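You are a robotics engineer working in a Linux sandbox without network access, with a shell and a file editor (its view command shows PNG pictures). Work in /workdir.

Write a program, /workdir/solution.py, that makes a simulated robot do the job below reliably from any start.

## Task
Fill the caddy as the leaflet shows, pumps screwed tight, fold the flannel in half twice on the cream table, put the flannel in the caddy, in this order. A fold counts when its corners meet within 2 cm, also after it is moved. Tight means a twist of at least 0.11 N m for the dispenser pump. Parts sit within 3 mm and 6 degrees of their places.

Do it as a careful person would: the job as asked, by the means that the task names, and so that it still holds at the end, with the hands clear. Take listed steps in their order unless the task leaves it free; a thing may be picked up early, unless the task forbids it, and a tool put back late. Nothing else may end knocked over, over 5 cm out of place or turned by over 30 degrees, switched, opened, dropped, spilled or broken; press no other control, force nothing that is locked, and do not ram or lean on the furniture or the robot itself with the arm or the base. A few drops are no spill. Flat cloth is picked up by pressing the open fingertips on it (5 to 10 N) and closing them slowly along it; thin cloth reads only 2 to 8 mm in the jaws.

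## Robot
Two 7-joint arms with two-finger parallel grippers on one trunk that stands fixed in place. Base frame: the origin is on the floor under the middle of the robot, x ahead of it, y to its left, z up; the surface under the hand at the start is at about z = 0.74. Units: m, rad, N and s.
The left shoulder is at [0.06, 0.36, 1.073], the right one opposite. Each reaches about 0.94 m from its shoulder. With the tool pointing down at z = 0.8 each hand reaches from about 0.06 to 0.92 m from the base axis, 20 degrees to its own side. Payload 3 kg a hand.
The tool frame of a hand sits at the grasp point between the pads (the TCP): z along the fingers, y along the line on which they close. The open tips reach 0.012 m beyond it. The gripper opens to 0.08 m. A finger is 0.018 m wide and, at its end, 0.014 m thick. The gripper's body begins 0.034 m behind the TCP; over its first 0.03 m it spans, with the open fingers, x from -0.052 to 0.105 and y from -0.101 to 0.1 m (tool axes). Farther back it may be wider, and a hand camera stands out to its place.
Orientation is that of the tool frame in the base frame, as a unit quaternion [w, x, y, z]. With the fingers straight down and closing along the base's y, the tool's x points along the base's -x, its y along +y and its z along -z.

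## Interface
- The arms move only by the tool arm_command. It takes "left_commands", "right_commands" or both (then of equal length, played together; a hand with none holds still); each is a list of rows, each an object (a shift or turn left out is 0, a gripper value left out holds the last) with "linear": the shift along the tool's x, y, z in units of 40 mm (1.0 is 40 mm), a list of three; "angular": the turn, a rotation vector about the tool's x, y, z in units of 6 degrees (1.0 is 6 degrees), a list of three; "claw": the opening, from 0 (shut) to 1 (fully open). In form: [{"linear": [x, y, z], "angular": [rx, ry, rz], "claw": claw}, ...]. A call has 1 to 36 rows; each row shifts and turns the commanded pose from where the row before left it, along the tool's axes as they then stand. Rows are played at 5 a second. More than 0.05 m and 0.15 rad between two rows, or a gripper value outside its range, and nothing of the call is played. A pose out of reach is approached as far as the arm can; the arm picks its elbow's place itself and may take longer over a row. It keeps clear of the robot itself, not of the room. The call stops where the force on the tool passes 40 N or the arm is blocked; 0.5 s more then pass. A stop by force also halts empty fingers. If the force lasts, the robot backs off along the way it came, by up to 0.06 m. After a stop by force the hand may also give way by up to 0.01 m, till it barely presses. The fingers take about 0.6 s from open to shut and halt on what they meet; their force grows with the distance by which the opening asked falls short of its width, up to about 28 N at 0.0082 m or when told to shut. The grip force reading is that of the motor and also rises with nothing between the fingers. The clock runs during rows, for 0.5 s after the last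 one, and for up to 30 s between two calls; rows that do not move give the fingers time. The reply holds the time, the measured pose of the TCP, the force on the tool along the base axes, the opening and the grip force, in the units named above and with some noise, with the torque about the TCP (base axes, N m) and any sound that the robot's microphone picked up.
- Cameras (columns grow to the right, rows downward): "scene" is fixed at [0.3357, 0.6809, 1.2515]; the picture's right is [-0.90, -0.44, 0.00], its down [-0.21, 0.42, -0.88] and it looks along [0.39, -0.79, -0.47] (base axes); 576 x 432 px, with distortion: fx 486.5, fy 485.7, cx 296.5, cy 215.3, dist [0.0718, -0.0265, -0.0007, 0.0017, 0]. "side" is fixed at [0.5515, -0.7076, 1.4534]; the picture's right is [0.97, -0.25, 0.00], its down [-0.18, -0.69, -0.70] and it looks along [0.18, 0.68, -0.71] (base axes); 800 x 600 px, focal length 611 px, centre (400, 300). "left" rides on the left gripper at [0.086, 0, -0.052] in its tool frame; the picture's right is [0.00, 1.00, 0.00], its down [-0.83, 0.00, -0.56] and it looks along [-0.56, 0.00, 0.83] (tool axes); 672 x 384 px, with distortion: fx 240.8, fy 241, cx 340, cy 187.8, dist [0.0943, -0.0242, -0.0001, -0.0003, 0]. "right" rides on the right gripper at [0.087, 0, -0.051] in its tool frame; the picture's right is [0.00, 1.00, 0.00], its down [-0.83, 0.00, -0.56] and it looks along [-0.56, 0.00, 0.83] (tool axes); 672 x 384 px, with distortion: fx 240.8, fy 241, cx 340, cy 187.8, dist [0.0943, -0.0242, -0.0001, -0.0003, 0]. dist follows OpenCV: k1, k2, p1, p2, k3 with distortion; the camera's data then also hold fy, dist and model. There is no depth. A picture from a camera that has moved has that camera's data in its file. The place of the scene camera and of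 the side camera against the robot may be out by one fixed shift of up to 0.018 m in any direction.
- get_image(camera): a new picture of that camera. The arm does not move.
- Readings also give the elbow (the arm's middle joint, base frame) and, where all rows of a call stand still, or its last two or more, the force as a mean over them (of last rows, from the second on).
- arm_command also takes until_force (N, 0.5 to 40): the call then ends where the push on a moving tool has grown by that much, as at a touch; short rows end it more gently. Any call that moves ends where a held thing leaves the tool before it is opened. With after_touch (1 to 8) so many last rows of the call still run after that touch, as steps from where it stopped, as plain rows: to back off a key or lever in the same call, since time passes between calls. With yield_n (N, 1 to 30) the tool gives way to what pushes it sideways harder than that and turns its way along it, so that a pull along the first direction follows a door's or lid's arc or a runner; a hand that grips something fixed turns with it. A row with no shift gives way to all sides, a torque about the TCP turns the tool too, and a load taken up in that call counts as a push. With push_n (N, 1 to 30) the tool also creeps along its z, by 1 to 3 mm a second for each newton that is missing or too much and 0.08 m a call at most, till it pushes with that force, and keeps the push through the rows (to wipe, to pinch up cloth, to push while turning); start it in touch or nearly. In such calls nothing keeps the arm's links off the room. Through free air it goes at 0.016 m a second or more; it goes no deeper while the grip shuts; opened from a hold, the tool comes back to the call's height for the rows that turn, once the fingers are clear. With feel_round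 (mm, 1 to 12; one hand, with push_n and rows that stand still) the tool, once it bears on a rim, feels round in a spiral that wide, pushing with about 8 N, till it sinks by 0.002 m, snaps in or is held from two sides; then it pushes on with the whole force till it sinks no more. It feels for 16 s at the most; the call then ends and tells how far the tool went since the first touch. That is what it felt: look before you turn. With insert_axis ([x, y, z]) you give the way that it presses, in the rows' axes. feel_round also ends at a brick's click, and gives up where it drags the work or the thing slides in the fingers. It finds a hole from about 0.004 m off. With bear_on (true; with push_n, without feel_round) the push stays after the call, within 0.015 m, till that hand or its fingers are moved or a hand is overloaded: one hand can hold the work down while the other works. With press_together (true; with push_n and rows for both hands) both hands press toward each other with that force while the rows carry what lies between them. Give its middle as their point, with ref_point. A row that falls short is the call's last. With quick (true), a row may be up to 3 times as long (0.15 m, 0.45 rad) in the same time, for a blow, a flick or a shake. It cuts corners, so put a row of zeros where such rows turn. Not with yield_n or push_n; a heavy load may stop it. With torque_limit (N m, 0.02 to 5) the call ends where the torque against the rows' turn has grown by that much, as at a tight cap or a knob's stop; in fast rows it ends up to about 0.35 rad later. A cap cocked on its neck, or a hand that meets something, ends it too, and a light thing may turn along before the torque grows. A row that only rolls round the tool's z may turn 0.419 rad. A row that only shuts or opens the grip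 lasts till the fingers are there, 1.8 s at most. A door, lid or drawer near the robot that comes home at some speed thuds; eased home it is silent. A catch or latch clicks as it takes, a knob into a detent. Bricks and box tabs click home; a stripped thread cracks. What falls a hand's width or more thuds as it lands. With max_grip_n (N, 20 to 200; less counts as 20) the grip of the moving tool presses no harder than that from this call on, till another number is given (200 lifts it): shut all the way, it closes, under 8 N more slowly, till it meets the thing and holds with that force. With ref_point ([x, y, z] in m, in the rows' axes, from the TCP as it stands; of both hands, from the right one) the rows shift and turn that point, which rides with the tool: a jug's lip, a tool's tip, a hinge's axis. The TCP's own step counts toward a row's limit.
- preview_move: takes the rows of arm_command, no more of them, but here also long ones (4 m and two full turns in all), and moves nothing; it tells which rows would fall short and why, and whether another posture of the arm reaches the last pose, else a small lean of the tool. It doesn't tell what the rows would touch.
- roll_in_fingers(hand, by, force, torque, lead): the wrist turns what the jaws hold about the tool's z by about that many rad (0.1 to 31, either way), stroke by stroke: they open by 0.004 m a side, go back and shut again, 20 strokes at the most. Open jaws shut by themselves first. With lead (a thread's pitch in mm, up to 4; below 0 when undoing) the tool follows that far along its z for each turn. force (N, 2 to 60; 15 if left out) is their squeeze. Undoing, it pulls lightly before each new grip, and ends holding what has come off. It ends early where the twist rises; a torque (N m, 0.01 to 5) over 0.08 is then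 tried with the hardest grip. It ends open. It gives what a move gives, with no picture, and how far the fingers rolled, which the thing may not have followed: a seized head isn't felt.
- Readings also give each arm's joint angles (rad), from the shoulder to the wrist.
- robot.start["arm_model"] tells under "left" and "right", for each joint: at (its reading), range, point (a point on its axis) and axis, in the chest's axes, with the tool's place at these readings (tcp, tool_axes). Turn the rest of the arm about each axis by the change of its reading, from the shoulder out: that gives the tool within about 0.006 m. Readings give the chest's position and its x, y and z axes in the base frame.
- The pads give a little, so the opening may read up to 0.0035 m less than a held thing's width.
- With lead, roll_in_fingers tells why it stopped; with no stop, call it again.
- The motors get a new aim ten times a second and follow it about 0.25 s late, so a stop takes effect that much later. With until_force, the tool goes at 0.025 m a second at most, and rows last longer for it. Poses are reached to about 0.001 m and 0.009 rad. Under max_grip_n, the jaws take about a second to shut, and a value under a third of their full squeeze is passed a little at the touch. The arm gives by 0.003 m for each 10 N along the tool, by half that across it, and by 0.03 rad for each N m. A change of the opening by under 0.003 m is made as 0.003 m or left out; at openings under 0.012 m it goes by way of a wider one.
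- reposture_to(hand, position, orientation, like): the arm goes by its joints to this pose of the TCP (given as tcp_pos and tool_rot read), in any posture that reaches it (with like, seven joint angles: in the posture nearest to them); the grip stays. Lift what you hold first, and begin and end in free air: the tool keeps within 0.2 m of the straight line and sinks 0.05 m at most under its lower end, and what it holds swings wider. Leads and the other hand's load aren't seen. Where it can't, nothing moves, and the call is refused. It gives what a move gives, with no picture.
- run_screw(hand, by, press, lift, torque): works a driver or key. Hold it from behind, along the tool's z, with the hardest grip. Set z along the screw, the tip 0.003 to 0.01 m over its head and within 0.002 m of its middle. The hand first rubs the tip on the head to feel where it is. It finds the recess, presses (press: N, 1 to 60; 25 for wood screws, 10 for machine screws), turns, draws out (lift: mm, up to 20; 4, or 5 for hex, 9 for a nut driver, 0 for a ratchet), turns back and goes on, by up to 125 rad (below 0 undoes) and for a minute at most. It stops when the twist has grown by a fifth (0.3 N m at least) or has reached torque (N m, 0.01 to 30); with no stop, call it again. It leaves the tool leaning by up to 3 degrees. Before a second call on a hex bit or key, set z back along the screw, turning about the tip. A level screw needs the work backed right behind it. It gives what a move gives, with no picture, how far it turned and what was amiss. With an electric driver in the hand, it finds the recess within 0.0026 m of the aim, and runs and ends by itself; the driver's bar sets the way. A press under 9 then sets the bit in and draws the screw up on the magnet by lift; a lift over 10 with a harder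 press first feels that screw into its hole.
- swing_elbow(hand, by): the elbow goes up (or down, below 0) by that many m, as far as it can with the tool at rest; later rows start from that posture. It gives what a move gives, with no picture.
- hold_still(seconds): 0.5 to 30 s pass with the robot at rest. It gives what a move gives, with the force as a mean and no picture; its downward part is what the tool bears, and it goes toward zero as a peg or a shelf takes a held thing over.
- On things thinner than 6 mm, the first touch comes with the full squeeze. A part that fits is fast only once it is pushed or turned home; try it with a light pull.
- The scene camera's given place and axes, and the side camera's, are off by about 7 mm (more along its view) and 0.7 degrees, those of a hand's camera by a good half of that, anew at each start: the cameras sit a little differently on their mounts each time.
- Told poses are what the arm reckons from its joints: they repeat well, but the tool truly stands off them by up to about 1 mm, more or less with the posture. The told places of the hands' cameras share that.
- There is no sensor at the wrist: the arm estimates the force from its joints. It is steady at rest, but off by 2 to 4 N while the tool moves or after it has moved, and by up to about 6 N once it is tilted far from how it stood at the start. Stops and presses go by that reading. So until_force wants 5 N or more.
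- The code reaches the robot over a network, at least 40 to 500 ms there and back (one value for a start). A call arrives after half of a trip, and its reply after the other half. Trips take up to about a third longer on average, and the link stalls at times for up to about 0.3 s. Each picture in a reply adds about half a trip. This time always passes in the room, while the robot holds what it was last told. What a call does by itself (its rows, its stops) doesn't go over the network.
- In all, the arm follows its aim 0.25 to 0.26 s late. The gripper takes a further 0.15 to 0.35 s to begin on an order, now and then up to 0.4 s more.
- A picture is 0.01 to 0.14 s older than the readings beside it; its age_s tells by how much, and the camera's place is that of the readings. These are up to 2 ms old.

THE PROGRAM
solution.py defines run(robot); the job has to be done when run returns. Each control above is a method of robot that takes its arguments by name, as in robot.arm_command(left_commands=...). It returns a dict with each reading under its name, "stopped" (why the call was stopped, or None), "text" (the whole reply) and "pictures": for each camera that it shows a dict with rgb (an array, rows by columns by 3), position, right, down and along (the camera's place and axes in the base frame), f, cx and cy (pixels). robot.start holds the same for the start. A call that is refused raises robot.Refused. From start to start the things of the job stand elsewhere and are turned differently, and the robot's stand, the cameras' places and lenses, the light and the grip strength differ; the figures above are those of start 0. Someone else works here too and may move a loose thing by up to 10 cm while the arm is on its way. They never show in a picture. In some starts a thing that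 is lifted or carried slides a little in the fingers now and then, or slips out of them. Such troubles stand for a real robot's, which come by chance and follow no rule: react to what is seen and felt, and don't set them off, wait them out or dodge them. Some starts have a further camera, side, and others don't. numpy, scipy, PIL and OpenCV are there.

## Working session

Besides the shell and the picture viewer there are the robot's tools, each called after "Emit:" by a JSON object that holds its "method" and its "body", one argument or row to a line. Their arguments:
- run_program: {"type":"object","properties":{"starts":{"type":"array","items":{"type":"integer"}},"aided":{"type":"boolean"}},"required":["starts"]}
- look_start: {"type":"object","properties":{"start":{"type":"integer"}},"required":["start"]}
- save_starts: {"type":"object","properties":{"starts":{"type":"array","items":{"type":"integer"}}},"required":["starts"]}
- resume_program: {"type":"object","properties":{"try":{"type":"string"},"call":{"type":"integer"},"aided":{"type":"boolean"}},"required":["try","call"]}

Start 0 reads:
time: 0.0
left_tcp_pos: [0.673, 0.1841, 1.0199]
left_tool_rot: [0.0, 0.0, 1.0, 0.0]
left_contact_force: [0.0, 0.0, 0.0]
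left_moment: [0.0, 0.0, 0.0]
left_grip_width: 0.08
left_gripper_force: 0.2
left_joint angles: [0.199, 0.316, 0.089, 1.78, -0.033, 1.045, 0.3]
left_elbow: [0.2311, 0.3179, 1.3479]
right_tcp_pos: [0.5557, -0.3336, 1.0241]
right_tool_rot: [-0.001, -0.001, 1.0, 0.0]
right_contact_force: [0.0, 0.0, 0.0]
right_moment: [0.0, 0.0, 0.0]
right_grip_width: 0.08
right_gripper_force: 0.0
right_joint angles: [-0.003, -0.096, 0.056, 2.309, 0.007, 0.929, 0.047]
right_elbow: [0.1121, -0.356, 1.395]
chest position: [0.0002, -0.0001, 1.073]
chest axes: [[1.0, 0.0, 0.0], [0.0, 1.0, 0.0], [0.0, 0.0, 1.0]]
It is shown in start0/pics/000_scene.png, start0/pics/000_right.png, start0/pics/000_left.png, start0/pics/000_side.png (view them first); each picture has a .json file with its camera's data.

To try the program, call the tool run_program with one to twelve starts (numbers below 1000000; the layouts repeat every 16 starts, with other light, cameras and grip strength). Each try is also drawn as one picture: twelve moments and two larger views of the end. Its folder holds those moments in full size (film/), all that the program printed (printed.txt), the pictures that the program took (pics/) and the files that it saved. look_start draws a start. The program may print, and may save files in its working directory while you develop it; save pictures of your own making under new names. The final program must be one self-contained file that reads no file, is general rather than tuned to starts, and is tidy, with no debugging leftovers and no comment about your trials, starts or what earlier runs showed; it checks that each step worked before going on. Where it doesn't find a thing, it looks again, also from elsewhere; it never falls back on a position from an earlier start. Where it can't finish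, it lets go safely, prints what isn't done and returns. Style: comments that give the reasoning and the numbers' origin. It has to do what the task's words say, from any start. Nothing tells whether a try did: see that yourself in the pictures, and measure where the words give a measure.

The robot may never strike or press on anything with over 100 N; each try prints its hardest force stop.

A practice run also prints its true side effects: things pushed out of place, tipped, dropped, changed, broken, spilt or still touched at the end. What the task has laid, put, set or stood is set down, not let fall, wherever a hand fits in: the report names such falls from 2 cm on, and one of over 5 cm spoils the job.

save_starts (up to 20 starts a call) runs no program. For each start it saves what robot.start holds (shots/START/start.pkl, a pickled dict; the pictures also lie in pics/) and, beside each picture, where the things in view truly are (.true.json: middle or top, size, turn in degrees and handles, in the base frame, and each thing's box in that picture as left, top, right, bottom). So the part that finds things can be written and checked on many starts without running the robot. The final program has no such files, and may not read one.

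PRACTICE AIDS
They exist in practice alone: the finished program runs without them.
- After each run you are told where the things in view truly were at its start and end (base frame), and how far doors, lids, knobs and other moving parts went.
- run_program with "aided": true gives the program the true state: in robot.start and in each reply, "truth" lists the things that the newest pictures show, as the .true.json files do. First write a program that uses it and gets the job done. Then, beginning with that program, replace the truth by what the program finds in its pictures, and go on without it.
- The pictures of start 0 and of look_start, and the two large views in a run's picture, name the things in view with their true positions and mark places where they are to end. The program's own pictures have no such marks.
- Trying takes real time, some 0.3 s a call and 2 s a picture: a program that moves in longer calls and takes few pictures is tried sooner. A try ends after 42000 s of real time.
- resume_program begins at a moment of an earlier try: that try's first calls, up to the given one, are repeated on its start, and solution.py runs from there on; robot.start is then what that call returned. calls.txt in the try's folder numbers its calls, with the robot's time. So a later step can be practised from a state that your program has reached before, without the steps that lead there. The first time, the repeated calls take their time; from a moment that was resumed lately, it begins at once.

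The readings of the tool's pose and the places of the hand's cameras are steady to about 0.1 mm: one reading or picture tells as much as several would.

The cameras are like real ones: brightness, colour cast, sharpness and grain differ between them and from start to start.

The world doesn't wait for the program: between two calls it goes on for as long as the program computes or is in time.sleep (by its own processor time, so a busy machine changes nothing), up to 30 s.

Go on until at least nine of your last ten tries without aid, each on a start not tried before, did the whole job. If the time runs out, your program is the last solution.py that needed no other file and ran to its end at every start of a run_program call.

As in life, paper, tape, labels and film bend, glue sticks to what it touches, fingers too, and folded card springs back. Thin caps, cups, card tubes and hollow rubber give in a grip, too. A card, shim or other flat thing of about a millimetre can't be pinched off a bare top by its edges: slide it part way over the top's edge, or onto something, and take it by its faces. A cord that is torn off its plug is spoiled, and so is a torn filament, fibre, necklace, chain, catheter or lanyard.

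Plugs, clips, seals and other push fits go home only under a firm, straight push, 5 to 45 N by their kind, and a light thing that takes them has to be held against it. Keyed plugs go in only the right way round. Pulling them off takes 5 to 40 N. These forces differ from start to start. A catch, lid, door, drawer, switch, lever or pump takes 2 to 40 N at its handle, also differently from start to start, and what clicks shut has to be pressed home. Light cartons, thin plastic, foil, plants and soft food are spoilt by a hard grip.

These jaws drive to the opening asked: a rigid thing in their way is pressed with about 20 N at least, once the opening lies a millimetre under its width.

```bash
cd /workdir; ls -laR . | head -60; cat start0/pics/*.json; nproc; python3 -c "import cv2,scipy,numpy;print(cv2.__version__,scipy.__version__,numpy.__version__)"; pip list 2>/dev/null
```

```text
.:
total 16
drwxr-xr-x  4 agent agent 4096 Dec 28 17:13 .
drwxr-xr-x 22 root  root  4096 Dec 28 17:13 ..
drwxr-xr-x  2 agent agent 4096 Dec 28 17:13 pics
drwxr-xr-x  3 agent agent 4096 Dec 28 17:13 start0

./pics:
total 8
drwxr-xr-x 2 agent agent 4096 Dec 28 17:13 .
drwxr-xr-x 4 agent agent 4096 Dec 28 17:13 ..

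./start0:
total 12
drwxr-xr-x 3 agent agent 4096 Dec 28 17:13 .
drwxr-xr-x 4 agent agent 4096 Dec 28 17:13 ..
drwxr-xr-x 2 agent agent 4096 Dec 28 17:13 pics

./start0/pics:
total 1944
drwxr-xr-x 2 agent agent   4096 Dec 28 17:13 .
drwxr-xr-x 3 agent agent   4096 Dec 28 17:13 ..
-rw-r--r-- 1 agent agent    274 Jan  1  1970 000_left.json
-rw-r--r-- 1 agent agent 374334 Jan  1  1970 000_left.png
-rw-r--r-- 1 agent agent    278 Jan  1  1970 000_right.json
-rw-r--r-- 1 agent agent 403921 Jan  1  1970 000_right.png
-rw-r--r-- 1 agent agent    278 Jan  1  1970 000_scene.json
-rw-r--r-- 1 agent agent 401681 Jan  1  1970 000_scene.png
-rw-r--r-- 1 agent agent    198 Jan  1  1970 000_side.json
-rw-r--r-- 1 agent agent 775383 Jan  1  1970 000_side.png
{"position": [0.5871, 0.1839, 1.071], "right": [0.0004, 1.0, -0.0024], "down": [0.8275, 0.001, 0.5615], "along": [0.5615, -0.0022, -0.8275], "f": 240.8, "cx": 340.0, "cy": 187.8, "fy": 241.0, "dist": [0.0943, -0.0242, -0.0001, -0.0003, 0], "model": "radial", "age_s": 0.042}{"position": [0.4689, -0.3332, 1.0753], "right": [-0.0004, 1.0, -0.0021], "down": [0.8282, 0.0015, 0.5603], "along": [0.5603, -0.0015, -0.8282], "f": 240.8, "cx": 340.0, "cy": 187.8, "fy": 241.0, "dist": [0.0943, -0.0242, -0.0001, -0.0003, 0], "model": "radial", "age_s": 0.051}{"position": [0.3357, 0.6809, 1.2515], "right": [-0.8958, -0.4445, 0.0], "down": [-0.2081, 0.4193, -0.8837], "along": [0.3928, -0.7916, -0.4681], "f": 486.5, "cx": 296.5, "cy": 215.3, "fy": 485.7, "dist": [0.0718, -0.0265, -0.0007, 0.0017, 0], "model": "radial", "age_s": 0.026}{"position": [0.5515, -0.7076, 1.4534], "right": [0.9679, -0.2514, 0.0], "down": [-0.179, -0.6892, -0.7021], "along": [0.1765, 0.6796, -0.7121], "f": 611.4, "cx": 400.0, "cy": 300.0, "age_s": 0.029}2
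4.12.0 1.16.1 2.3.5
```

View /workdir/start0/pics/000_scene.png

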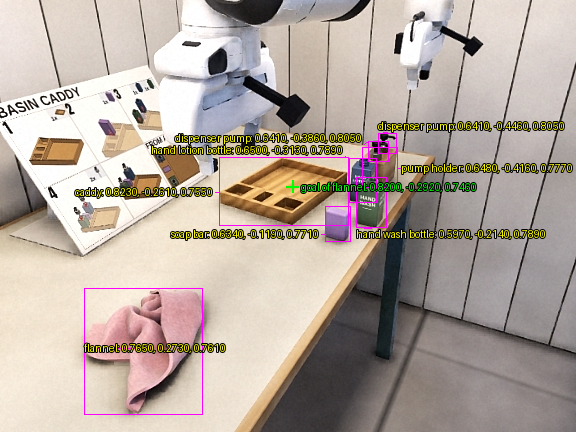

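View /workdir/start0/pics/000_side.png

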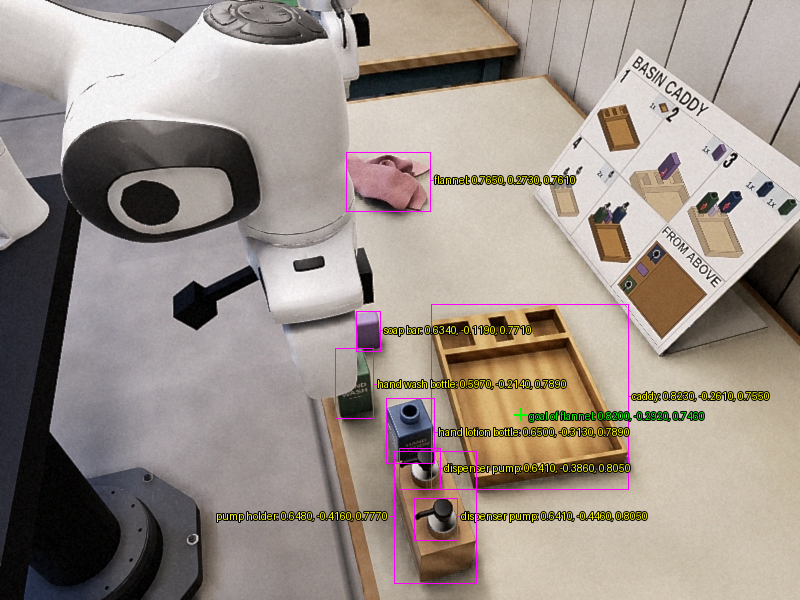

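View /workdir/start0/pics/000_left.png

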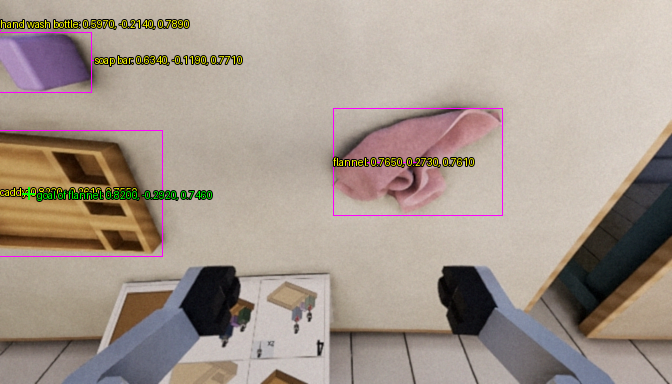

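View /workdir/start0/pics/000_right.png

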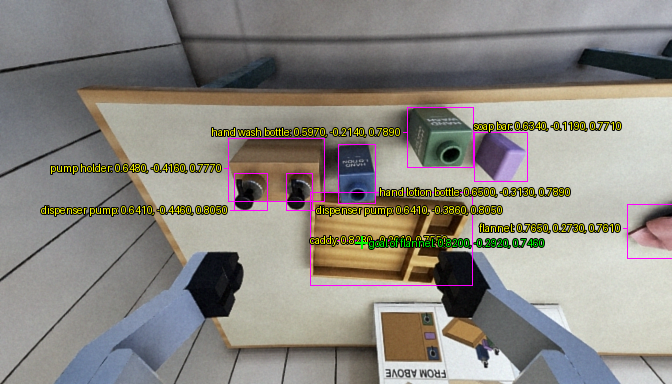

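Emit:
{"method": "save_starts", "body": {
  "starts": [0,1,2,3,4,5,6,7,8,9,10,11,12,13,14,15]
}}

```text
shots/0: start.pkl, pics/000_scene.true.json, pics/000_right.true.json, pics/000_left.true.json, pics/000_side.true.json
shots/1: start.pkl, pics/000_scene.true.json, pics/000_right.true.json, pics/000_left.true.json, pics/000_side.true.json
shots/2: start.pkl, pics/000_scene.true.json, pics/000_right.true.json, pics/000_left.true.json, pics/000_side.true.json
shots/3: start.pkl, pics/000_scene.true.json, pics/000_right.true.json, pics/000_left.true.json, pics/000_side.true.json
shots/4: start.pkl, pics/000_scene.true.json, pics/000_right.true.json, pics/000_left.true.json, pics/000_side.true.json
shots/5: start.pkl, pics/000_scene.true.json, pics/000_right.true.json, pics/000_left.true.json, pics/000_side.true.json
shots/6: start.pkl, pics/000_scene.true.json, pics/000_right.true.json, pics/000_left.true.json, pics/000_side.true.json
shots/7: start.pkl, pics/000_scene.true.json, pics/000_right.true.json, pics/000_left.true.json, pics/000_side.true.json
shots/8: start.pkl, pics/000_scene.true.json, pics/000_right.true.json, pics/000_left.true.json, pics/000_side.true.json
shots/9: start.pkl, pics/000_scene.true.json, pics/000_right.true.json, pics/000_left.true.json, pics/000_side.true.json
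shots/10: start.pkl, pics/000_scene.true.json, pics/000_right.true.json, pics/000_left.true.json, pics/000_side.true.json
shots/11: start.pkl, pics/000_scene.true.json, pics/000_right.true.json, pics/000_left.true.json, pics/000_side.true.json
shots/12: start.pkl, pics/000_scene.true.json, pics/000_right.true.json, pics/000_left.true.json, pics/000_side.true.json
shots/13: start.pkl, pics/000_scene.true.json, pics/000_right.true.json, pics/000_left.true.json, pics/000_side.true.json
shots/14: start.pkl, pics/000_scene.true.json, pics/000_right.true.json, pics/000_left.true.json, pics/000_side.true.json
shots/15: start.pkl, pics/000_scene.true.json, pics/000_right.true.json, pics/000_left.true.json, pics/000_side.true.json
```

```bash
cd /workdir; ls shots/0 shots/0/pics; python3 -c "
import pickle,json,numpy as np
s=pickle.load(open('shots/0/start.pkl','rb'))
for k,v in s.items():
    if k=='pictures':
        for c,p in v.items():
            print(c,{a:(b.shape if hasattr(b,'shape') else b) for a,b in p.items()})
    else: print(k,v)
"; cat shots/0/pics/000_side.true.json
```

```text
shots/0:
pics
start.pkl

shots/0/pics:
000_left.json
000_left.png
000_left.true.json
000_right.json
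000_right.png
000_right.true.json
000_scene.json
000_scene.png
000_scene.true.json
000_side.json
000_side.png
000_side.true.json
stopped None
text time: 0.0
left_tcp_pos: [0.673, 0.1841, 1.0199]
left_tool_rot: [0.0, 0.0, 1.0, 0.0]
left_contact_force: [0.0, 0.0, 0.0]
left_moment: [0.0, 0.0, 0.0]
left_grip_width: 0.08
left_gripper_force: 0.2
left_joint angles: [0.199, 0.316, 0.089, 1.78, -0.033, 1.045, 0.3]
left_elbow: [0.2311, 0.3179, 1.3479]
right_tcp_pos: [0.5557, -0.3336, 1.0241]
right_tool_rot: [-0.001, -0.001, 1.0, 0.0]
right_contact_force: [0.0, 0.0, 0.0]
right_moment: [0.0, 0.0, 0.0]
right_grip_width: 0.08
right_gripper_force: 0.0
right_joint angles: [-0.003, -0.096, 0.056, 2.309, 0.007, 0.929, 0.047]
right_elbow: [0.1121, -0.356, 1.395]
chest position: [0.0002, -0.0001, 1.073]
chest axes: [[1.0, 0.0, 0.0], [0.0, 1.0, 0.0], [0.0, 0.0, 1.0]]
time 0.0
left_tcp_pos [0.673, 0.1841, 1.0199]
left_tool_rot [0.0, 0.0, 1.0, 0.0]
left_contact_force [0.0, 0.0, 0.0]
left_moment [0.0, 0.0, 0.0]
left_grip_width 0.08
left_gripper_force 0.2
left_joint angles [0.199, 0.316, 0.089, 1.78, -0.033, 1.045, 0.3]
left_elbow [0.2311, 0.3179, 1.3479]
right_tcp_pos [0.5557, -0.3336, 1.0241]
right_tool_rot [-0.001, -0.001, 1.0, 0.0]
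right_contact_force [0.0, 0.0, 0.0]
right_moment [0.0, 0.0, 0.0]
right_grip_width 0.08
right_gripper_force 0.0
right_joint angles [-0.003, -0.096, 0.056, 2.309, 0.007, 0.929, 0.047]
right_elbow [0.1121, -0.356, 1.395]
chest position [0.0002, -0.0001, 1.073]
chest axes [[1.0, 0.0, 0.0], [0.0, 1.0, 0.0], [0.0, 0.0, 1.0]]
scene {'position': (3,), 'right': (3,), 'down': (3,), 'along': (3,), 'f': 486.5, 'cx': 296.5, 'cy': 215.3, 'fy': 485.7, 'dist': (5,), 'model': 'radial', 'age_s': 0.026, 'rgb': (432, 576, 3)}
right {'position': (3,), 'right': (3,), 'down': (3,), 'along': (3,), 'f': 240.8, 'cx': 340.0, 'cy': 187.8, 'fy': 241.0, 'dist': (5,), 'model': 'radial', 'age_s': 0.051, 'rgb': (384, 672, 3)}
left {'position': (3,), 'right': (3,), 'down': (3,), 'along': (3,), 'f': 240.8, 'cx': 340.0, 'cy': 187.8, 'fy': 241.0, 'dist': (5,), 'model': 'radial', 'age_s': 0.042, 'rgb': (384, 672, 3)}
side {'position': (3,), 'right': (3,), 'down': (3,), 'along': (3,), 'f': 611.4, 'cx': 400.0, 'cy': 300.0, 'age_s': 0.029, 'rgb': (600, 800, 3)}
arm_model {'left': {'at': [0.19879, 0.31625, 0.08971, 1.78041, -0.03264, 1.04598, 0.30072], 'range': [[-2.86234, 2.86234], [-1.72788, 1.72788], [-2.86234, 2.86234], [0.10472, 3.03687], [-2.86234, 2.86234], [-0.57596, 3.12414], [-3.64774, 2.07694]], 'point': [[0.06, 0.36, 0.0], [0.06, 0.36, 0.0], [0.1563, 0.3406, 0.3003], [0.2314, 0.3179, 0.2748], [0.5892, 0.21, 0.1539], [0.5892, 0.21, 0.1539], [0.6733, 0.184, 0.0469]], 'axis': [[0.0, 0.0, -1.0], [0.1975, 0.9803, 0.0], [-0.3048, 0.0614, -0.9504], [0.2801, 0.9596, -0.0278], [-0.8269, 0.2559, 0.5007], [0.2959, 0.9552, 0.0004], [-0.0005, -0.0003, 1.0]], 'slides': [False, False, False, False, False, False, False], 'tcp': [0.6733, 0.184, -0.0531], 'tool_axes': [[-1.0, -0.0003, -0.0005], [-0.0003, 1.0, 0.0003],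 [0.0005, 0.0003, -1.0]]}, 'right': {'at': [-0.00367, -0.09564, 0.0562, 2.30942, 0.00698, 0.92852, 0.04695], 'range': [[-2.86234, 2.86234], [-1.72788, 1.72788], [-2.86234, 2.86234], [0.10472, 3.03687], [-2.86234, 2.86234], [-0.57596, 3.12414], [-3.64774, 2.07694]], 'point': [[0.06, -0.36, 0.0], [0.06, -0.36, 0.0], [0.0298, -0.3599, 0.3146], [0.1119, -0.3556, 0.3224], [0.4682, -0.3378, 0.1581], [0.4682, -0.3378, 0.1581], [0.5559, -0.3335, 0.051]], 'axis': [[0.0, 0.0, 1.0], [0.0037, 1.0, 0.0], [-0.0954, 0.0003, 0.9954], [-0.0523, 0.9986, -0.0054], [0.7992, 0.0386, -0.5998], [-0.0481, 0.9988, 0.0003], [-0.0011, 0.0002, -1.0]], 'slides': [False, False, False, False, False, False, False], 'tcp': [0.5558, -0.3335, -0.049], 'tool_axes': [[-1.0, -0.0011, 0.0011], [-0.0011, 1.0, 0.0002], [-0.0011, 0.0002, -1.0]]}}
{"time_s": 0.0, "things": [{"name": "caddy", "centre": [0.823, -0.261, 0.755], "size": [0.26, 0.196, 0.03], "yaw": -95.0, "tilt": 0, "foot_top_z": [0.74, 0.77], "box": [431, 304, 628, 489]}, {"name": "hand wash bottle", "centre": [0.597, -0.214, 0.789], "size": [0.046, 0.046, 0.098], "yaw": -89.0, "tilt": 0, "foot_top_z": [0.74, 0.838], "box": [335, 348, 373, 418]}, {"name": "hand lotion bottle", "centre": [0.65, -0.313, 0.789], "size": [0.046, 0.046, 0.098], "yaw": -86.0, "tilt": 0, "foot_top_z": [0.74, 0.838], "box": [386, 398, 434, 463]}, {"name": "soap bar", "centre": [0.634, -0.119, 0.771], "size": [0.046, 0.024, 0.062], "yaw": -3.0, "tilt": 0, "foot_top_z": [0.74, 0.802], "box": [356, 311, 380, 351]}, {"name": "dispenser pump", "centre": [0.641, -0.386, 0.805], "size": [0.032, 0.046, 0.105], "yaw": -90.0, "tilt": 0, "foot_top_z": [0.753, 0.858], "box": [399, 448, 440, 489]}, {"name": "dispenser pump", "centre": [0.641, -0.446, 0.805], "size": [0.032, 0.046, 0.105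], "yaw": -90.0, "tilt": 0, "foot_top_z": [0.753, 0.858], "box": [414, 498, 457, 540]}, {"name": "flannel", "centre": [0.765, 0.273, 0.761], "corners": [[0.864, 0.297, 0.744], [0.692, 0.39, 0.743], [0.717, 0.223, 0.758], [0.808, 0.173, 0.743]], "top_z": 0.798, "own_corners": [[0.864, 0.297, 0.744], [0.808, 0.173, 0.743], [0.818, 0.22, 0.769], [0.692, 0.39, 0.743]], "lies_open": 0.31, "box": [346, 152, 430, 211]}, {"name": "cream table", "top": [0.915, -0.02, 0.74], "size": [1.28, 0.7], "yaw": -90.0}, {"name": "caddy", "top": [0.82, -0.292, 0.746], "size": [0.186, 0.184], "yaw": -95.0}, {"name": "pump holder", "centre": [0.648, -0.416, 0.777], "size": [0.11, 0.06, 0.075], "yaw": -90.0, "tilt": 0, "foot_top_z": [0.74, 0.815], "box": [394, 451, 476, 583]}]}
```

```bash
cd /workdir; python3 -c "
import pickle,json,numpy as np,glob
for i in range(16):
    s=pickle.load(open(f'shots/{i}/start.pkl','rb'))
    print('==',i, list(s['pictures']), s['left_tcp_pos'], s['right_tcp_pos'], s['chest position'], [ (c,np.round(p['position'],2).tolist(),p['rgb'].shape[:2],p['f']) for c,p in s['pictures'].items()])
    seen={}
    for f in sorted(glob.glob(f'shots/{i}/pics/*.true.json')):
        for t in json.load(open(f))['things']:
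            t.pop('box',None)
            seen[json.dumps(t)]=t
    for k,t in sorted(seen.items()):
        print('  ',' '.join(str(v) for v in t.values()))
"
```

```text
== 0 ['scene', 'right', 'left', 'side'] [0.673, 0.1841, 1.0199] [0.5557, -0.3336, 1.0241] [0.0002, -0.0001, 1.073] [('scene', [0.34, 0.68, 1.25], (432, 576), 486.5), ('right', [0.47, -0.33, 1.08], (384, 672), 240.8), ('left', [0.59, 0.18, 1.07], (384, 672), 240.8), ('side', [0.55, -0.71, 1.45], (600, 800), 611.4)]
   caddy [0.823, -0.261, 0.755] [0.26, 0.196, 0.03] -95.0 0 [0.74, 0.77]
   caddy [0.82, -0.292, 0.746] [0.186, 0.184] -95.0
   cream table [0.915, -0.02, 0.74] [1.28, 0.7] -90.0
   dispenser pump [0.641, -0.386, 0.805] [0.032, 0.046, 0.105] -90.0 0 [0.753, 0.858]
   dispenser pump [0.641, -0.446, 0.805] [0.032, 0.046, 0.105] -90.0 0 [0.753, 0.858]
   flannel [0.765, 0.273, 0.761] [[0.864, 0.297, 0.744], [0.692, 0.39, 0.743], [0.717, 0.223, 0.758], [0.808, 0.173, 0.743]] 0.798 [[0.864, 0.297, 0.744], [0.808, 0.173, 0.743], [0.818, 0.22, 0.769], [0.692, 0.39, 0.743]] 0.31
   hand lotion bottle [0.65, -0.313, 0.789] [0.046, 0.046, 0.098] -86.0 0 [0.74, 0.838]
   hand wash bottle [0.597, -0.214, 0.789] [0.046, 0.046, 0.098] -89.0 0 [0.74, 0.838]
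   pump holder [0.648, -0.416, 0.777] [0.11, 0.06, 0.075] -90.0 0 [0.74, 0.815]
   soap bar [0.634, -0.119, 0.771] [0.046, 0.024, 0.062] -3.0 0 [0.74, 0.802]
== 1 ['scene', 'right', 'left', 'side'] [0.5391, 0.1673, 1.0252] [0.5534, -0.3267, 1.0593] [0.0001, 0.0, 1.0729] [('scene', [0.31, 1.16, 1.12], (432, 576), 587.3), ('right', [0.47, -0.33, 1.11], (384, 672), 240.8), ('left', [0.45, 0.17, 1.08], (384, 672), 240.8), ('side', [1.05, 0.67, 1.42], (600, 800), 691.0)]
   caddy [0.837, -0.288, 0.755] [0.26, 0.196, 0.03] -62.0 0 [0.74, 0.77]
   caddy [0.851, -0.316, 0.746] [0.186, 0.184] -62.0
   cream table [0.915, -0.02, 0.74] [1.28, 0.7] -90.0
   dispenser pump [0.618, -0.462, 0.805] [0.032, 0.046, 0.105] -101.0 0 [0.753, 0.858]
   dispenser pump [0.629, -0.403, 0.805] [0.032, 0.046, 0.105] -101.0 0 [0.753, 0.858]
   flannel [0.765, 0.273, 0.761] [[0.864, 0.297, 0.744], [0.692, 0.39, 0.743], [0.717, 0.223, 0.758], [0.808, 0.173, 0.743]] 0.798 [[0.864, 0.297, 0.744], [0.808, 0.173, 0.743], [0.818, 0.22, 0.769], [0.692, 0.39, 0.743]] 0.31
   hand lotion bottle [0.643, -0.324, 0.789] [0.046, 0.046, 0.098] -70.0 0 [0.74, 0.838]
   hand wash bottle [0.614, -0.2, 0.789] [0.046, 0.046, 0.098] -79.0 0 [0.74, 0.838]
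   pump holder [0.631, -0.434, 0.777] [0.11, 0.06, 0.075] -101.0 0 [0.74, 0.815]
   soap bar [0.639, -0.087, 0.771] [0.046, 0.024, 0.062] 14.0 0 [0.74, 0.802]
== 2 ['scene', 'right', 'left', 'side'] [0.5452, 0.2146, 1.0631] [0.3394, -0.6735, 0.9959] [0.0001, -0.0003, 1.073] [('scene', [-0.13, 0.93, 1.37], (432, 576), 587.3), ('right', [0.25, -0.67, 1.05], (384, 672), 240.8), ('left', [0.46, 0.21, 1.11], (384, 672), 240.8), ('side', [0.28, -0.79, 1.67], (600, 800), 777.3)]
   caddy [0.829, -0.226, 0.755] [0.26, 0.196, 0.03] -111.0 0 [0.74, 0.77]
   caddy [0.818, -0.255, 0.746] [0.186, 0.184] -111.0
   cream table [0.915, -0.02, 0.74] [1.28, 0.7] -90.0
   dispenser pump [0.636, -0.498, 0.805] [0.032, 0.046, 0.105] -111.0 0 [0.753, 0.858]
   dispenser pump [0.657, -0.442, 0.805] [0.032, 0.046, 0.105] -111.0 0 [0.753, 0.858]
   flannel [0.765, 0.273, 0.761] [[0.864, 0.297, 0.744], [0.692, 0.39, 0.743], [0.717, 0.223, 0.758], [0.808, 0.173, 0.743]] 0.798 [[0.864, 0.297, 0.744], [0.808, 0.173, 0.743], [0.818, 0.22, 0.769], [0.692, 0.39, 0.743]] 0.31
   hand lotion bottle [0.616, -0.29, 0.789] [0.046, 0.046, 0.098] -80.0 0 [0.74, 0.838]
   hand wash bottle [0.649, -0.221, 0.789] [0.046, 0.046, 0.098] -93.0 0 [0.74, 0.838]
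   pump holder [0.653, -0.473, 0.777] [0.11, 0.06, 0.075] -111.0 0 [0.74, 0.815]
   soap bar [0.667, -0.001, 0.771] [0.046, 0.024, 0.062] 22.0 0 [0.74, 0.802]
== 3 ['scene', 'right', 'left', 'side'] [0.6507, 0.2094, 1.0562] [0.6067, -0.2967, 1.0786] [-0.0002, -0.0001, 1.073] [('scene', [-0.1, 0.81, 1.3], (432, 576), 587.3), ('right', [0.52, -0.3, 1.13], (384, 672), 240.8), ('left', [0.56, 0.21, 1.11], (384, 672), 240.8), ('side', [0.36, -0.78, 1.35], (600, 800), 687.8)]
   caddy [0.831, -0.213, 0.755] [0.26, 0.196, 0.03] -93.0 0 [0.74, 0.77]
   caddy [0.829, -0.244, 0.746] [0.186, 0.184] -93.0
   cream table [0.915, -0.02, 0.74] [1.28, 0.7] -90.0
   dispenser pump [0.642, -0.501, 0.805] [0.032, 0.046, 0.105] -122.0 0 [0.753, 0.858]
   dispenser pump [0.674, -0.45, 0.805] [0.032, 0.046, 0.105] -122.0 0 [0.753, 0.858]
   flannel [0.765, 0.273, 0.761] [[0.864, 0.296, 0.744], [0.692, 0.39, 0.743], [0.717, 0.222, 0.758], [0.808, 0.173, 0.743]] 0.798 [[0.864, 0.296, 0.744], [0.808, 0.173, 0.743], [0.818, 0.22, 0.769], [0.692, 0.39, 0.743]] 0.31
   hand lotion bottle [0.664, -0.309, 0.789] [0.046, 0.046, 0.098] -105.0 0 [0.74, 0.838]
   hand wash bottle [0.656, -0.208, 0.789] [0.046, 0.046, 0.098] -117.0 0 [0.74, 0.838]
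   pump holder [0.664, -0.479, 0.777] [0.11, 0.06, 0.075] -122.0 0 [0.74, 0.815]
   soap bar [0.654, -0.003, 0.771] [0.046, 0.024, 0.062] 16.0 0 [0.74, 0.802]
== 4 ['scene', 'right', 'left', 'side'] [0.5985, 0.152, 1.0995] [0.5097, -0.2842, 1.0609] [-0.0, 0.0, 1.0729] [('scene', [0.39, 0.77, 1.26], (432, 576), 552.5), ('right', [0.42, -0.28, 1.11], (384, 672), 240.8), ('left', [0.51, 0.15, 1.15], (384, 672), 240.8), ('side', [0.88, -0.76, 1.51], (600, 800), 557.2)]
   caddy [0.851, -0.329, 0.755] [0.26, 0.196, 0.03] -92.0 0 [0.74, 0.77]
   caddy [0.85, -0.36, 0.746] [0.186, 0.184] -92.0
   cream table [0.915, -0.02, 0.74] [1.28, 0.7] -90.0
   dispenser pump [0.62, -0.484, 0.805] [0.032, 0.046, 0.105] -108.0 0 [0.753, 0.858]
   dispenser pump [0.639, -0.427, 0.805] [0.032, 0.046, 0.105] -108.0 0 [0.753, 0.858]
   flannel [0.765, 0.273, 0.761] [[0.864, 0.296, 0.744], [0.692, 0.39, 0.743], [0.717, 0.222, 0.758], [0.808, 0.173, 0.743]] 0.798 [[0.864, 0.296, 0.744], [0.808, 0.173, 0.743], [0.818, 0.22, 0.769], [0.692, 0.39, 0.743]] 0.31
   hand lotion bottle [0.636, -0.295, 0.789] [0.046, 0.046, 0.098] -102.0 0 [0.74, 0.838]
   hand wash bottle [0.633, -0.181, 0.789] [0.046, 0.046, 0.098] -79.0 0 [0.74, 0.838]
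   pump holder [0.636, -0.457, 0.777] [0.11, 0.06, 0.075] -108.0 0 [0.74, 0.815]
   soap bar [0.705, -0.157, 0.771] [0.046, 0.024, 0.062] 8.0 0 [0.74, 0.802]
== 5 ['scene', 'right', 'left', 'side'] [0.6015, 0.1673, 1.0938] [0.5826, -0.2916, 1.0952] [-0.0001, -0.0001, 1.0732] [('scene', [0.14, 0.64, 1.13], (432, 576), 524.9), ('right', [0.5, -0.29, 1.15], (384, 672), 240.8), ('left', [0.52, 0.17, 1.15], (384, 672), 240.8), ('side', [0.17, -0.58, 1.41], (600, 800), 808.5)]
   caddy [0.816, -0.211, 0.755] [0.26, 0.196, 0.03] -87.0 0 [0.74, 0.77]
   caddy [0.818, -0.242, 0.746] [0.186, 0.184] -87.0
   cream table [0.915, -0.02, 0.74] [1.28, 0.7] -90.0
   dispenser pump [0.645, -0.451, 0.805] [0.032, 0.046, 0.105] -122.0 0 [0.753, 0.858]
   dispenser pump [0.677, -0.401, 0.805] [0.032, 0.046, 0.105] -122.0 0 [0.753, 0.858]
   flannel [0.765, 0.273, 0.761] [[0.864, 0.296, 0.744], [0.692, 0.39, 0.743], [0.717, 0.222, 0.758], [0.808, 0.173, 0.743]] 0.798 [[0.864, 0.296, 0.744], [0.808, 0.173, 0.743], [0.818, 0.22, 0.769], [0.692, 0.39, 0.743]] 0.31
   hand lotion bottle [0.647, -0.305, 0.789] [0.046, 0.046, 0.098] -75.0 0 [0.74, 0.838]
   hand wash bottle [0.613, -0.192, 0.789] [0.046, 0.046, 0.098] -92.0 0 [0.74, 0.838]
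   pump holder [0.667, -0.43, 0.777] [0.11, 0.06, 0.075] -122.0 0 [0.74, 0.815]
   soap bar [0.597, -0.13, 0.771] [0.046, 0.024, 0.062] 3.0 0 [0.74, 0.802]
== 6 ['scene', 'right', 'left', 'side'] [0.5872, 0.1399, 1.0543] [0.5033, -0.2588, 1.0335] [0.0001, -0.0001, 1.073] [('scene', [0.32, 0.74, 1.08], (432, 576), 587.3), ('right', [0.42, -0.26, 1.09], (384, 672), 240.8), ('left', [0.5, 0.14, 1.11], (384, 672), 240.8), ('side', [0.42, -0.73, 1.49], (600, 800), 634.1)]
   caddy [0.826, -0.237, 0.755] [0.26, 0.196, 0.03] -108.0 0 [0.74, 0.77]
   caddy [0.816, -0.267, 0.746] [0.186, 0.184] -108.0
   cream table [0.915, -0.02, 0.74] [1.28, 0.7] -90.0
   dispenser pump [0.713, -0.531, 0.805] [0.032, 0.046, 0.105] -97.0 0 [0.753, 0.858]
   dispenser pump [0.72, -0.471, 0.805] [0.032, 0.046, 0.105] -97.0 0 [0.753, 0.858]
   flannel [0.765, 0.273, 0.761] [[0.864, 0.296, 0.744], [0.692, 0.39, 0.743], [0.717, 0.222, 0.758], [0.808, 0.173, 0.743]] 0.798 [[0.864, 0.296, 0.744], [0.808, 0.173, 0.743], [0.818, 0.22, 0.769], [0.692, 0.39, 0.743]] 0.31
   hand lotion bottle [0.608, -0.318, 0.789] [0.046, 0.046, 0.098] -85.0 0 [0.74, 0.838]
   hand wash bottle [0.612, -0.203, 0.789] [0.046, 0.046, 0.098] -68.0 0 [0.74, 0.838]
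   pump holder [0.723, -0.502, 0.777] [0.11, 0.06, 0.075] -97.0 0 [0.74, 0.815]
   soap bar [0.604, -0.095, 0.771] [0.046, 0.024, 0.062] 28.0 0 [0.74, 0.802]
== 7 ['scene', 'right', 'left', 'side'] [0.5061, 0.1809, 1.0256] [0.5752, -0.2514, 1.0038] [0.0, -0.0002, 1.073] [('scene', [0.38, 0.81, 1.11], (432, 576), 587.3), ('right', [0.49, -0.25, 1.06], (384, 672), 240.8), ('left', [0.42, 0.18, 1.08], (384, 672), 240.8), ('side', [0.17, -0.6, 1.44], (600, 800), 749.8)]
   caddy [0.822, -0.213, 0.755] [0.26, 0.196, 0.03] -98.0 0 [0.74, 0.77]
   caddy [0.817, -0.244, 0.746] [0.186, 0.184] -98.0
   cream table [0.915, -0.02, 0.74] [1.28, 0.7] -90.0
   dispenser pump [0.621, -0.462, 0.805] [0.032, 0.046, 0.105] -98.0 0 [0.753, 0.858]
   dispenser pump [0.629, -0.403, 0.805] [0.032, 0.046, 0.105] -98.0 0 [0.753, 0.858]
   flannel [0.765, 0.273, 0.761] [[0.864, 0.296, 0.744], [0.692, 0.39, 0.743], [0.717, 0.222, 0.758], [0.808, 0.173, 0.743]] 0.798 [[0.864, 0.296, 0.744], [0.808, 0.173, 0.743], [0.818, 0.22, 0.769], [0.692, 0.39, 0.743]] 0.31
   hand lotion bottle [0.608, -0.307, 0.789] [0.046, 0.046, 0.098] -91.0 0 [0.74, 0.838]
   hand wash bottle [0.655, -0.182, 0.789] [0.046, 0.046, 0.098] -87.0 0 [0.74, 0.838]
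   pump holder [0.632, -0.433, 0.777] [0.11, 0.06, 0.075] -98.0 0 [0.74, 0.815]
   soap bar [0.636, -0.024, 0.771] [0.046, 0.024, 0.062] 32.0 0 [0.74, 0.802]
== 8 ['scene', 'right', 'left', 'side'] [0.6139, 0.1577, 1.0031] [0.5031, -0.2767, 1.0636] [-0.0002, 0.0001, 1.0729] [('scene', [0.16, 0.6, 1.2], (432, 576), 541.8), ('right', [0.42, -0.28, 1.12], (384, 672), 240.8), ('left', [0.53, 0.16, 1.05], (384, 672), 240.8), ('side', [0.47, -0.63, 1.59], (600, 800), 595.8)]
   caddy [0.852, -0.306, 0.755] [0.26, 0.196, 0.03] -106.0 0 [0.74, 0.77]
   caddy [0.843, -0.336, 0.746] [0.186, 0.184] -106.0
   cream table [0.915, -0.02, 0.74] [1.28, 0.7] -90.0
   dispenser pump [0.655, -0.45, 0.805] [0.032, 0.046, 0.105] -90.0 0 [0.753, 0.858]
   dispenser pump [0.655, -0.51, 0.805] [0.032, 0.046, 0.105] -90.0 0 [0.753, 0.858]
   flannel [0.765, 0.273, 0.761] [[0.864, 0.296, 0.744], [0.692, 0.39, 0.743], [0.717, 0.222, 0.758], [0.808, 0.173, 0.743]] 0.798 [[0.864, 0.296, 0.744], [0.808, 0.173, 0.743], [0.818, 0.22, 0.769], [0.692, 0.39, 0.743]] 0.31
   hand lotion bottle [0.673, -0.277, 0.789] [0.046, 0.046, 0.098] -104.0 0 [0.74, 0.838]
   hand wash bottle [0.65, -0.189, 0.789] [0.046, 0.046, 0.098] -106.0 0 [0.74, 0.838]
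   pump holder [0.662, -0.48, 0.777] [0.11, 0.06, 0.075] -90.0 0 [0.74, 0.815]
   soap bar [0.721, -0.101, 0.771] [0.046, 0.024, 0.062] 0.0 0 [0.74, 0.802]
== 9 ['scene', 'right', 'left', 'side'] [0.6183, 0.2135, 1.0683] [0.4988, -0.28, 1.0913] [0.0001, 0.0, 1.073] [('scene', [0.21, 0.76, 1.07], (432, 576), 587.3), ('right', [0.41, -0.28, 1.14], (384, 672), 240.8), ('left', [0.53, 0.21, 1.12], (384, 672), 240.8), ('side', [1.09, 0.69, 1.41], (600, 800), 702.6)]
   caddy [0.839, -0.325, 0.755] [0.26, 0.196, 0.03] -75.0 0 [0.74, 0.77]
   caddy [0.847, -0.355, 0.746] [0.186, 0.184] -75.0
   cream table [0.915, -0.02, 0.74] [1.28, 0.7] -90.0
   dispenser pump [0.627, -0.363, 0.805] [0.032, 0.046, 0.105] -90.0 0 [0.753, 0.858]
   dispenser pump [0.627, -0.423, 0.805] [0.032, 0.046, 0.105] -90.0 0 [0.753, 0.858]
   flannel [0.765, 0.273, 0.761] [[0.864, 0.296, 0.744], [0.692, 0.39, 0.743], [0.717, 0.222, 0.758], [0.808, 0.173, 0.743]] 0.798 [[0.864, 0.296, 0.744], [0.808, 0.173, 0.743], [0.818, 0.22, 0.769], [0.692, 0.39, 0.743]] 0.31
   hand lotion bottle [0.614, -0.285, 0.789] [0.046, 0.046, 0.098] -64.0 0 [0.74, 0.838]
   hand wash bottle [0.636, -0.204, 0.789] [0.046, 0.046, 0.098] -79.0 0 [0.74, 0.838]
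   pump holder [0.634, -0.393, 0.777] [0.11, 0.06, 0.075] -90.0 0 [0.74, 0.815]
   soap bar [0.719, -0.009, 0.771] [0.046, 0.024, 0.062] -9.0 0 [0.74, 0.802]
== 10 ['scene', 'right', 'left', 'side'] [0.6348, 0.1604, 1.0177] [0.4652, -0.2314, 1.085] [0.0, -0.0001, 1.0731] [('scene', [0.17, -0.69, 1.19], (432, 576), 587.3), ('right', [0.38, -0.23, 1.14], (384, 672), 240.8), ('left', [0.55, 0.16, 1.07], (384, 672), 240.8), ('side', [1.14, 0.43, 1.51], (600, 800), 670.8)]
   caddy [0.791, -0.174, 0.755] [0.26, 0.196, 0.03] -97.0 0 [0.74, 0.77]
   caddy [0.788, -0.205, 0.746] [0.186, 0.184] -97.0
   cream table [0.915, -0.02, 0.74] [1.28, 0.7] -90.0
   dispenser pump [0.611, -0.463, 0.805] [0.032, 0.046, 0.105] -103.0 0 [0.753, 0.858]
   dispenser pump [0.625, -0.404, 0.805] [0.032, 0.046, 0.105] -103.0 0 [0.753, 0.858]
   flannel [0.765, 0.273, 0.761] [[0.864, 0.296, 0.744], [0.692, 0.39, 0.743], [0.717, 0.222, 0.758], [0.808, 0.173, 0.743]] 0.798 [[0.864, 0.296, 0.744], [0.808, 0.173, 0.743], [0.818, 0.22, 0.769], [0.692, 0.39, 0.743]] 0.31
   hand lotion bottle [0.622, -0.326, 0.789] [0.046, 0.046, 0.098] -71.0 0 [0.74, 0.838]
   hand wash bottle [0.631, -0.204, 0.789] [0.046, 0.046, 0.098] -83.0 0 [0.74, 0.838]
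   pump holder [0.625, -0.435, 0.777] [0.11, 0.06, 0.075] -103.0 0 [0.74, 0.815]
   soap bar [0.634, -0.068, 0.771] [0.046, 0.024, 0.062] -27.0 0 [0.74, 0.802]
== 11 ['scene', 'right', 'left', 'side'] [0.5665, 0.1537, 1.0464] [0.5118, -0.237, 1.0459] [-0.0, -0.0002, 1.073] [('scene', [0.17, -0.73, 1.25], (432, 576), 560.7), ('right', [0.42, -0.24, 1.1], (384, 672), 240.8), ('left', [0.48, 0.15, 1.1], (384, 672), 240.8), ('side', [0.99, 1.03, 1.52], (600, 800), 824.2)]
   caddy [0.851, -0.273, 0.755] [0.26, 0.196, 0.03] -112.0 0 [0.74, 0.77]
   caddy [0.84, -0.302, 0.746] [0.186, 0.184] -112.0
   cream table [0.915, -0.02, 0.74] [1.28, 0.7] -90.0
   dispenser pump [0.646, -0.499, 0.805] [0.032, 0.046, 0.105] -91.0 0 [0.753, 0.858]
   dispenser pump [0.647, -0.439, 0.805] [0.032, 0.046, 0.105] -91.0 0 [0.753, 0.858]
   flannel [0.765, 0.273, 0.761] [[0.864, 0.296, 0.744], [0.692, 0.39, 0.743], [0.717, 0.222, 0.758], [0.808, 0.173, 0.743]] 0.798 [[0.864, 0.296, 0.744], [0.808, 0.173, 0.743], [0.818, 0.22, 0.769], [0.692, 0.39, 0.743]] 0.31
   hand lotion bottle [0.64, -0.303, 0.789] [0.046, 0.046, 0.098] -53.0 0 [0.74, 0.838]
   hand wash bottle [0.655, -0.184, 0.789] [0.046, 0.046, 0.098] -67.0 0 [0.74, 0.838]
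   pump holder [0.654, -0.469, 0.777] [0.11, 0.06, 0.075] -91.0 0 [0.74, 0.815]
   soap bar [0.637, -0.066, 0.771] [0.046, 0.024, 0.062] -25.0 0 [0.74, 0.802]
== 12 ['scene', 'right', 'left', 'side'] [0.5005, 0.2095, 1.0758] [0.3413, -0.6716, 1.0118] [-0.0001, 0.0001, 1.0729] [('scene', [-0.41, 1.16, 1.57], (432, 576), 587.3), ('right', [0.25, -0.67, 1.06], (384, 672), 240.8), ('left', [0.41, 0.21, 1.13], (384, 672), 240.8), ('side', [0.51, -0.78, 1.76], (600, 800), 714.2)]
   caddy [0.841, -0.214, 0.755] [0.26, 0.196, 0.03] -118.0 0 [0.74, 0.77]
   caddy [0.827, -0.242, 0.746] [0.186, 0.184] -118.0
   cream table [0.915, -0.02, 0.74] [1.28, 0.7] -90.0
   dispenser pump [0.688, -0.47, 0.805] [0.032, 0.046, 0.105] -65.0 0 [0.753, 0.858]
   dispenser pump [0.714, -0.524, 0.805] [0.032, 0.046, 0.105] -65.0 0 [0.753, 0.858]
   flannel [0.765, 0.273, 0.761] [[0.864, 0.296, 0.744], [0.692, 0.39, 0.743], [0.717, 0.222, 0.758], [0.808, 0.173, 0.743]] 0.798 [[0.864, 0.296, 0.744], [0.808, 0.173, 0.743], [0.818, 0.22, 0.769], [0.692, 0.39, 0.743]] 0.31
   hand lotion bottle [0.634, -0.278, 0.789] [0.046, 0.046, 0.098] -70.0 0 [0.74, 0.838]
   hand wash bottle [0.636, -0.197, 0.789] [0.046, 0.046, 0.098] -74.0 0 [0.74, 0.838]
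   soap bar [0.641, -0.035, 0.771] [0.046, 0.024, 0.062] 1.0 0 [0.74, 0.802]
== 13 ['scene', 'right', 'left', 'side'] [0.6411, 0.1436, 1.0819] [0.5692, -0.3228, 1.0812] [0.0002, -0.0, 1.073] [('scene', [0.15, -0.72, 1.2], (432, 576), 587.3), ('right', [0.48, -0.32, 1.13], (384, 672), 240.8), ('left', [0.55, 0.14, 1.13], (384, 672), 240.8), ('side', [0.01, 1.24, 1.76], (600, 800), 824.2)]
   caddy [0.829, -0.294, 0.755] [0.26, 0.196, 0.03] -82.0 0 [0.74, 0.77]
   caddy [0.834, -0.325, 0.746] [0.186, 0.184] -82.0
   cream table [0.915, -0.02, 0.74] [1.28, 0.7] -90.0
   dispenser pump [0.636, -0.395, 0.805] [0.032, 0.046, 0.105] -72.0 0 [0.753, 0.858]
   dispenser pump [0.655, -0.452, 0.805] [0.032, 0.046, 0.105] -72.0 0 [0.753, 0.858]
   flannel [0.765, 0.273, 0.761] [[0.864, 0.297, 0.744], [0.692, 0.39, 0.743], [0.717, 0.223, 0.758], [0.808, 0.173, 0.743]] 0.798 [[0.864, 0.297, 0.744], [0.808, 0.173, 0.743], [0.818, 0.22, 0.769], [0.692, 0.39, 0.743]] 0.31
   hand lotion bottle [0.628, -0.305, 0.789] [0.046, 0.046, 0.098] -67.0 0 [0.74, 0.838]
   hand wash bottle [0.643, -0.195, 0.789] [0.046, 0.046, 0.098] -90.0 0 [0.74, 0.838]
   pump holder [0.652, -0.421, 0.777] [0.11, 0.06, 0.075] -72.0 0 [0.74, 0.815]
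   soap bar [0.726, -0.001, 0.771] [0.046, 0.024, 0.062] 16.0 0 [0.74, 0.802]
== 14 ['scene', 'right', 'left', 'side'] [0.6867, 0.1273, 1.0531] [0.4841, -0.3336, 1.0034] [0.0001, 0.0002, 1.073] [('scene', [-0.02, 1.02, 1.18], (432, 576), 587.3), ('right', [0.4, -0.33, 1.06], (384, 672), 240.8), ('left', [0.6, 0.13, 1.1], (384, 672), 240.8), ('side', [0.55, -0.68, 1.65], (600, 800), 656.8)]
   caddy [0.838, -0.345, 0.755] [0.26, 0.196, 0.03] -111.0 0 [0.74, 0.77]
   caddy [0.828, -0.374, 0.746] [0.186, 0.184] -111.0
   cream table [0.915, -0.02, 0.74] [1.28, 0.7] -90.0
   dispenser pump [0.599, -0.441, 0.805] [0.032, 0.046, 0.105] -93.0 0 [0.753, 0.858]
   dispenser pump [0.603, -0.381, 0.805] [0.032, 0.046, 0.105] -93.0 0 [0.753, 0.858]
   flannel [0.765, 0.273, 0.761] [[0.864, 0.296, 0.744], [0.692, 0.39, 0.743], [0.717, 0.222, 0.758], [0.808, 0.173, 0.743]] 0.798 [[0.864, 0.296, 0.744], [0.808, 0.173, 0.743], [0.818, 0.22, 0.769], [0.692, 0.39, 0.743]] 0.31
   hand lotion bottle [0.608, -0.301, 0.789] [0.046, 0.046, 0.098] -120.0 0 [0.74, 0.838]
   hand wash bottle [0.703, -0.111, 0.789] [0.046, 0.046, 0.098] -72.0 0 [0.74, 0.838]
   pump holder [0.608, -0.411, 0.777] [0.11, 0.06, 0.075] -93.0 0 [0.74, 0.815]
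   soap bar [0.622, -0.224, 0.771] [0.046, 0.024, 0.062] 29.0 0 [0.74, 0.802]
== 15 ['scene', 'right', 'left', 'side'] [0.562, 0.2061, 1.0086] [0.568, -0.2809, 1.0784] [-0.0, -0.0, 1.073] [('scene', [0.07, -0.63, 1.2], (432, 576), 579.4), ('right', [0.48, -0.28, 1.13], (384, 672), 240.8), ('left', [0.48, 0.21, 1.06], (384, 672), 240.8), ('side', [0.74, 0.92, 1.75], (600, 800), 824.2)]
   caddy [0.847, -0.291, 0.755] [0.26, 0.196, 0.03] -93.0 0 [0.74, 0.77]
   caddy [0.845, -0.322, 0.746] [0.186, 0.184] -93.0
   cream table [0.915, -0.02, 0.74] [1.28, 0.7] -90.0
   dispenser pump [0.646, -0.384, 0.805] [0.032, 0.046, 0.105] -74.0 0 [0.753, 0.858]
   dispenser pump [0.663, -0.442, 0.805] [0.032, 0.046, 0.105] -74.0 0 [0.753, 0.858]
   flannel [0.765, 0.273, 0.761] [[0.864, 0.296, 0.744], [0.692, 0.39, 0.743], [0.717, 0.222, 0.758], [0.808, 0.173, 0.743]] 0.798 [[0.864, 0.296, 0.744], [0.808, 0.173, 0.743], [0.818, 0.22, 0.769], [0.692, 0.39, 0.743]] 0.31
   hand lotion bottle [0.659, -0.299, 0.789] [0.046, 0.046, 0.098] -98.0 0 [0.74, 0.838]
   hand wash bottle [0.724, -0.109, 0.789] [0.046, 0.046, 0.098] -74.0 0 [0.74, 0.838]
   pump holder [0.661, -0.411, 0.777] [0.11, 0.06, 0.075] -74.0 0 [0.74, 0.815]
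   soap bar [0.721, -0.028, 0.771] [0.046, 0.024, 0.062] -17.0 0 [0.74, 0.802]
```

```bash
cd /workdir; mkdir -p v; python3 -c "
import pickle,numpy as np,cv2
for cam in ['scene','side','left','right']:
    ims=[]
    for i in range(16):
        s=pickle.load(open(f'shots/{i}/start.pkl','rb'))
        im=s['pictures'][cam]['rgb'][:,:,::-1].copy()
        im=cv2.resize(im,(500,int(500*0.75) if cam in('scene','side') else 286))
        cv2.putText(im,str(i),(5,25),0,1,(0,0,255),2)
        ims.append(im)
    cv2.imwrite(f'v/all_{cam}.png',np.vstack([np.hstack(ims[r*4:r*4+4]) for r in range(4)]))
"
```

```text
(no output)
```

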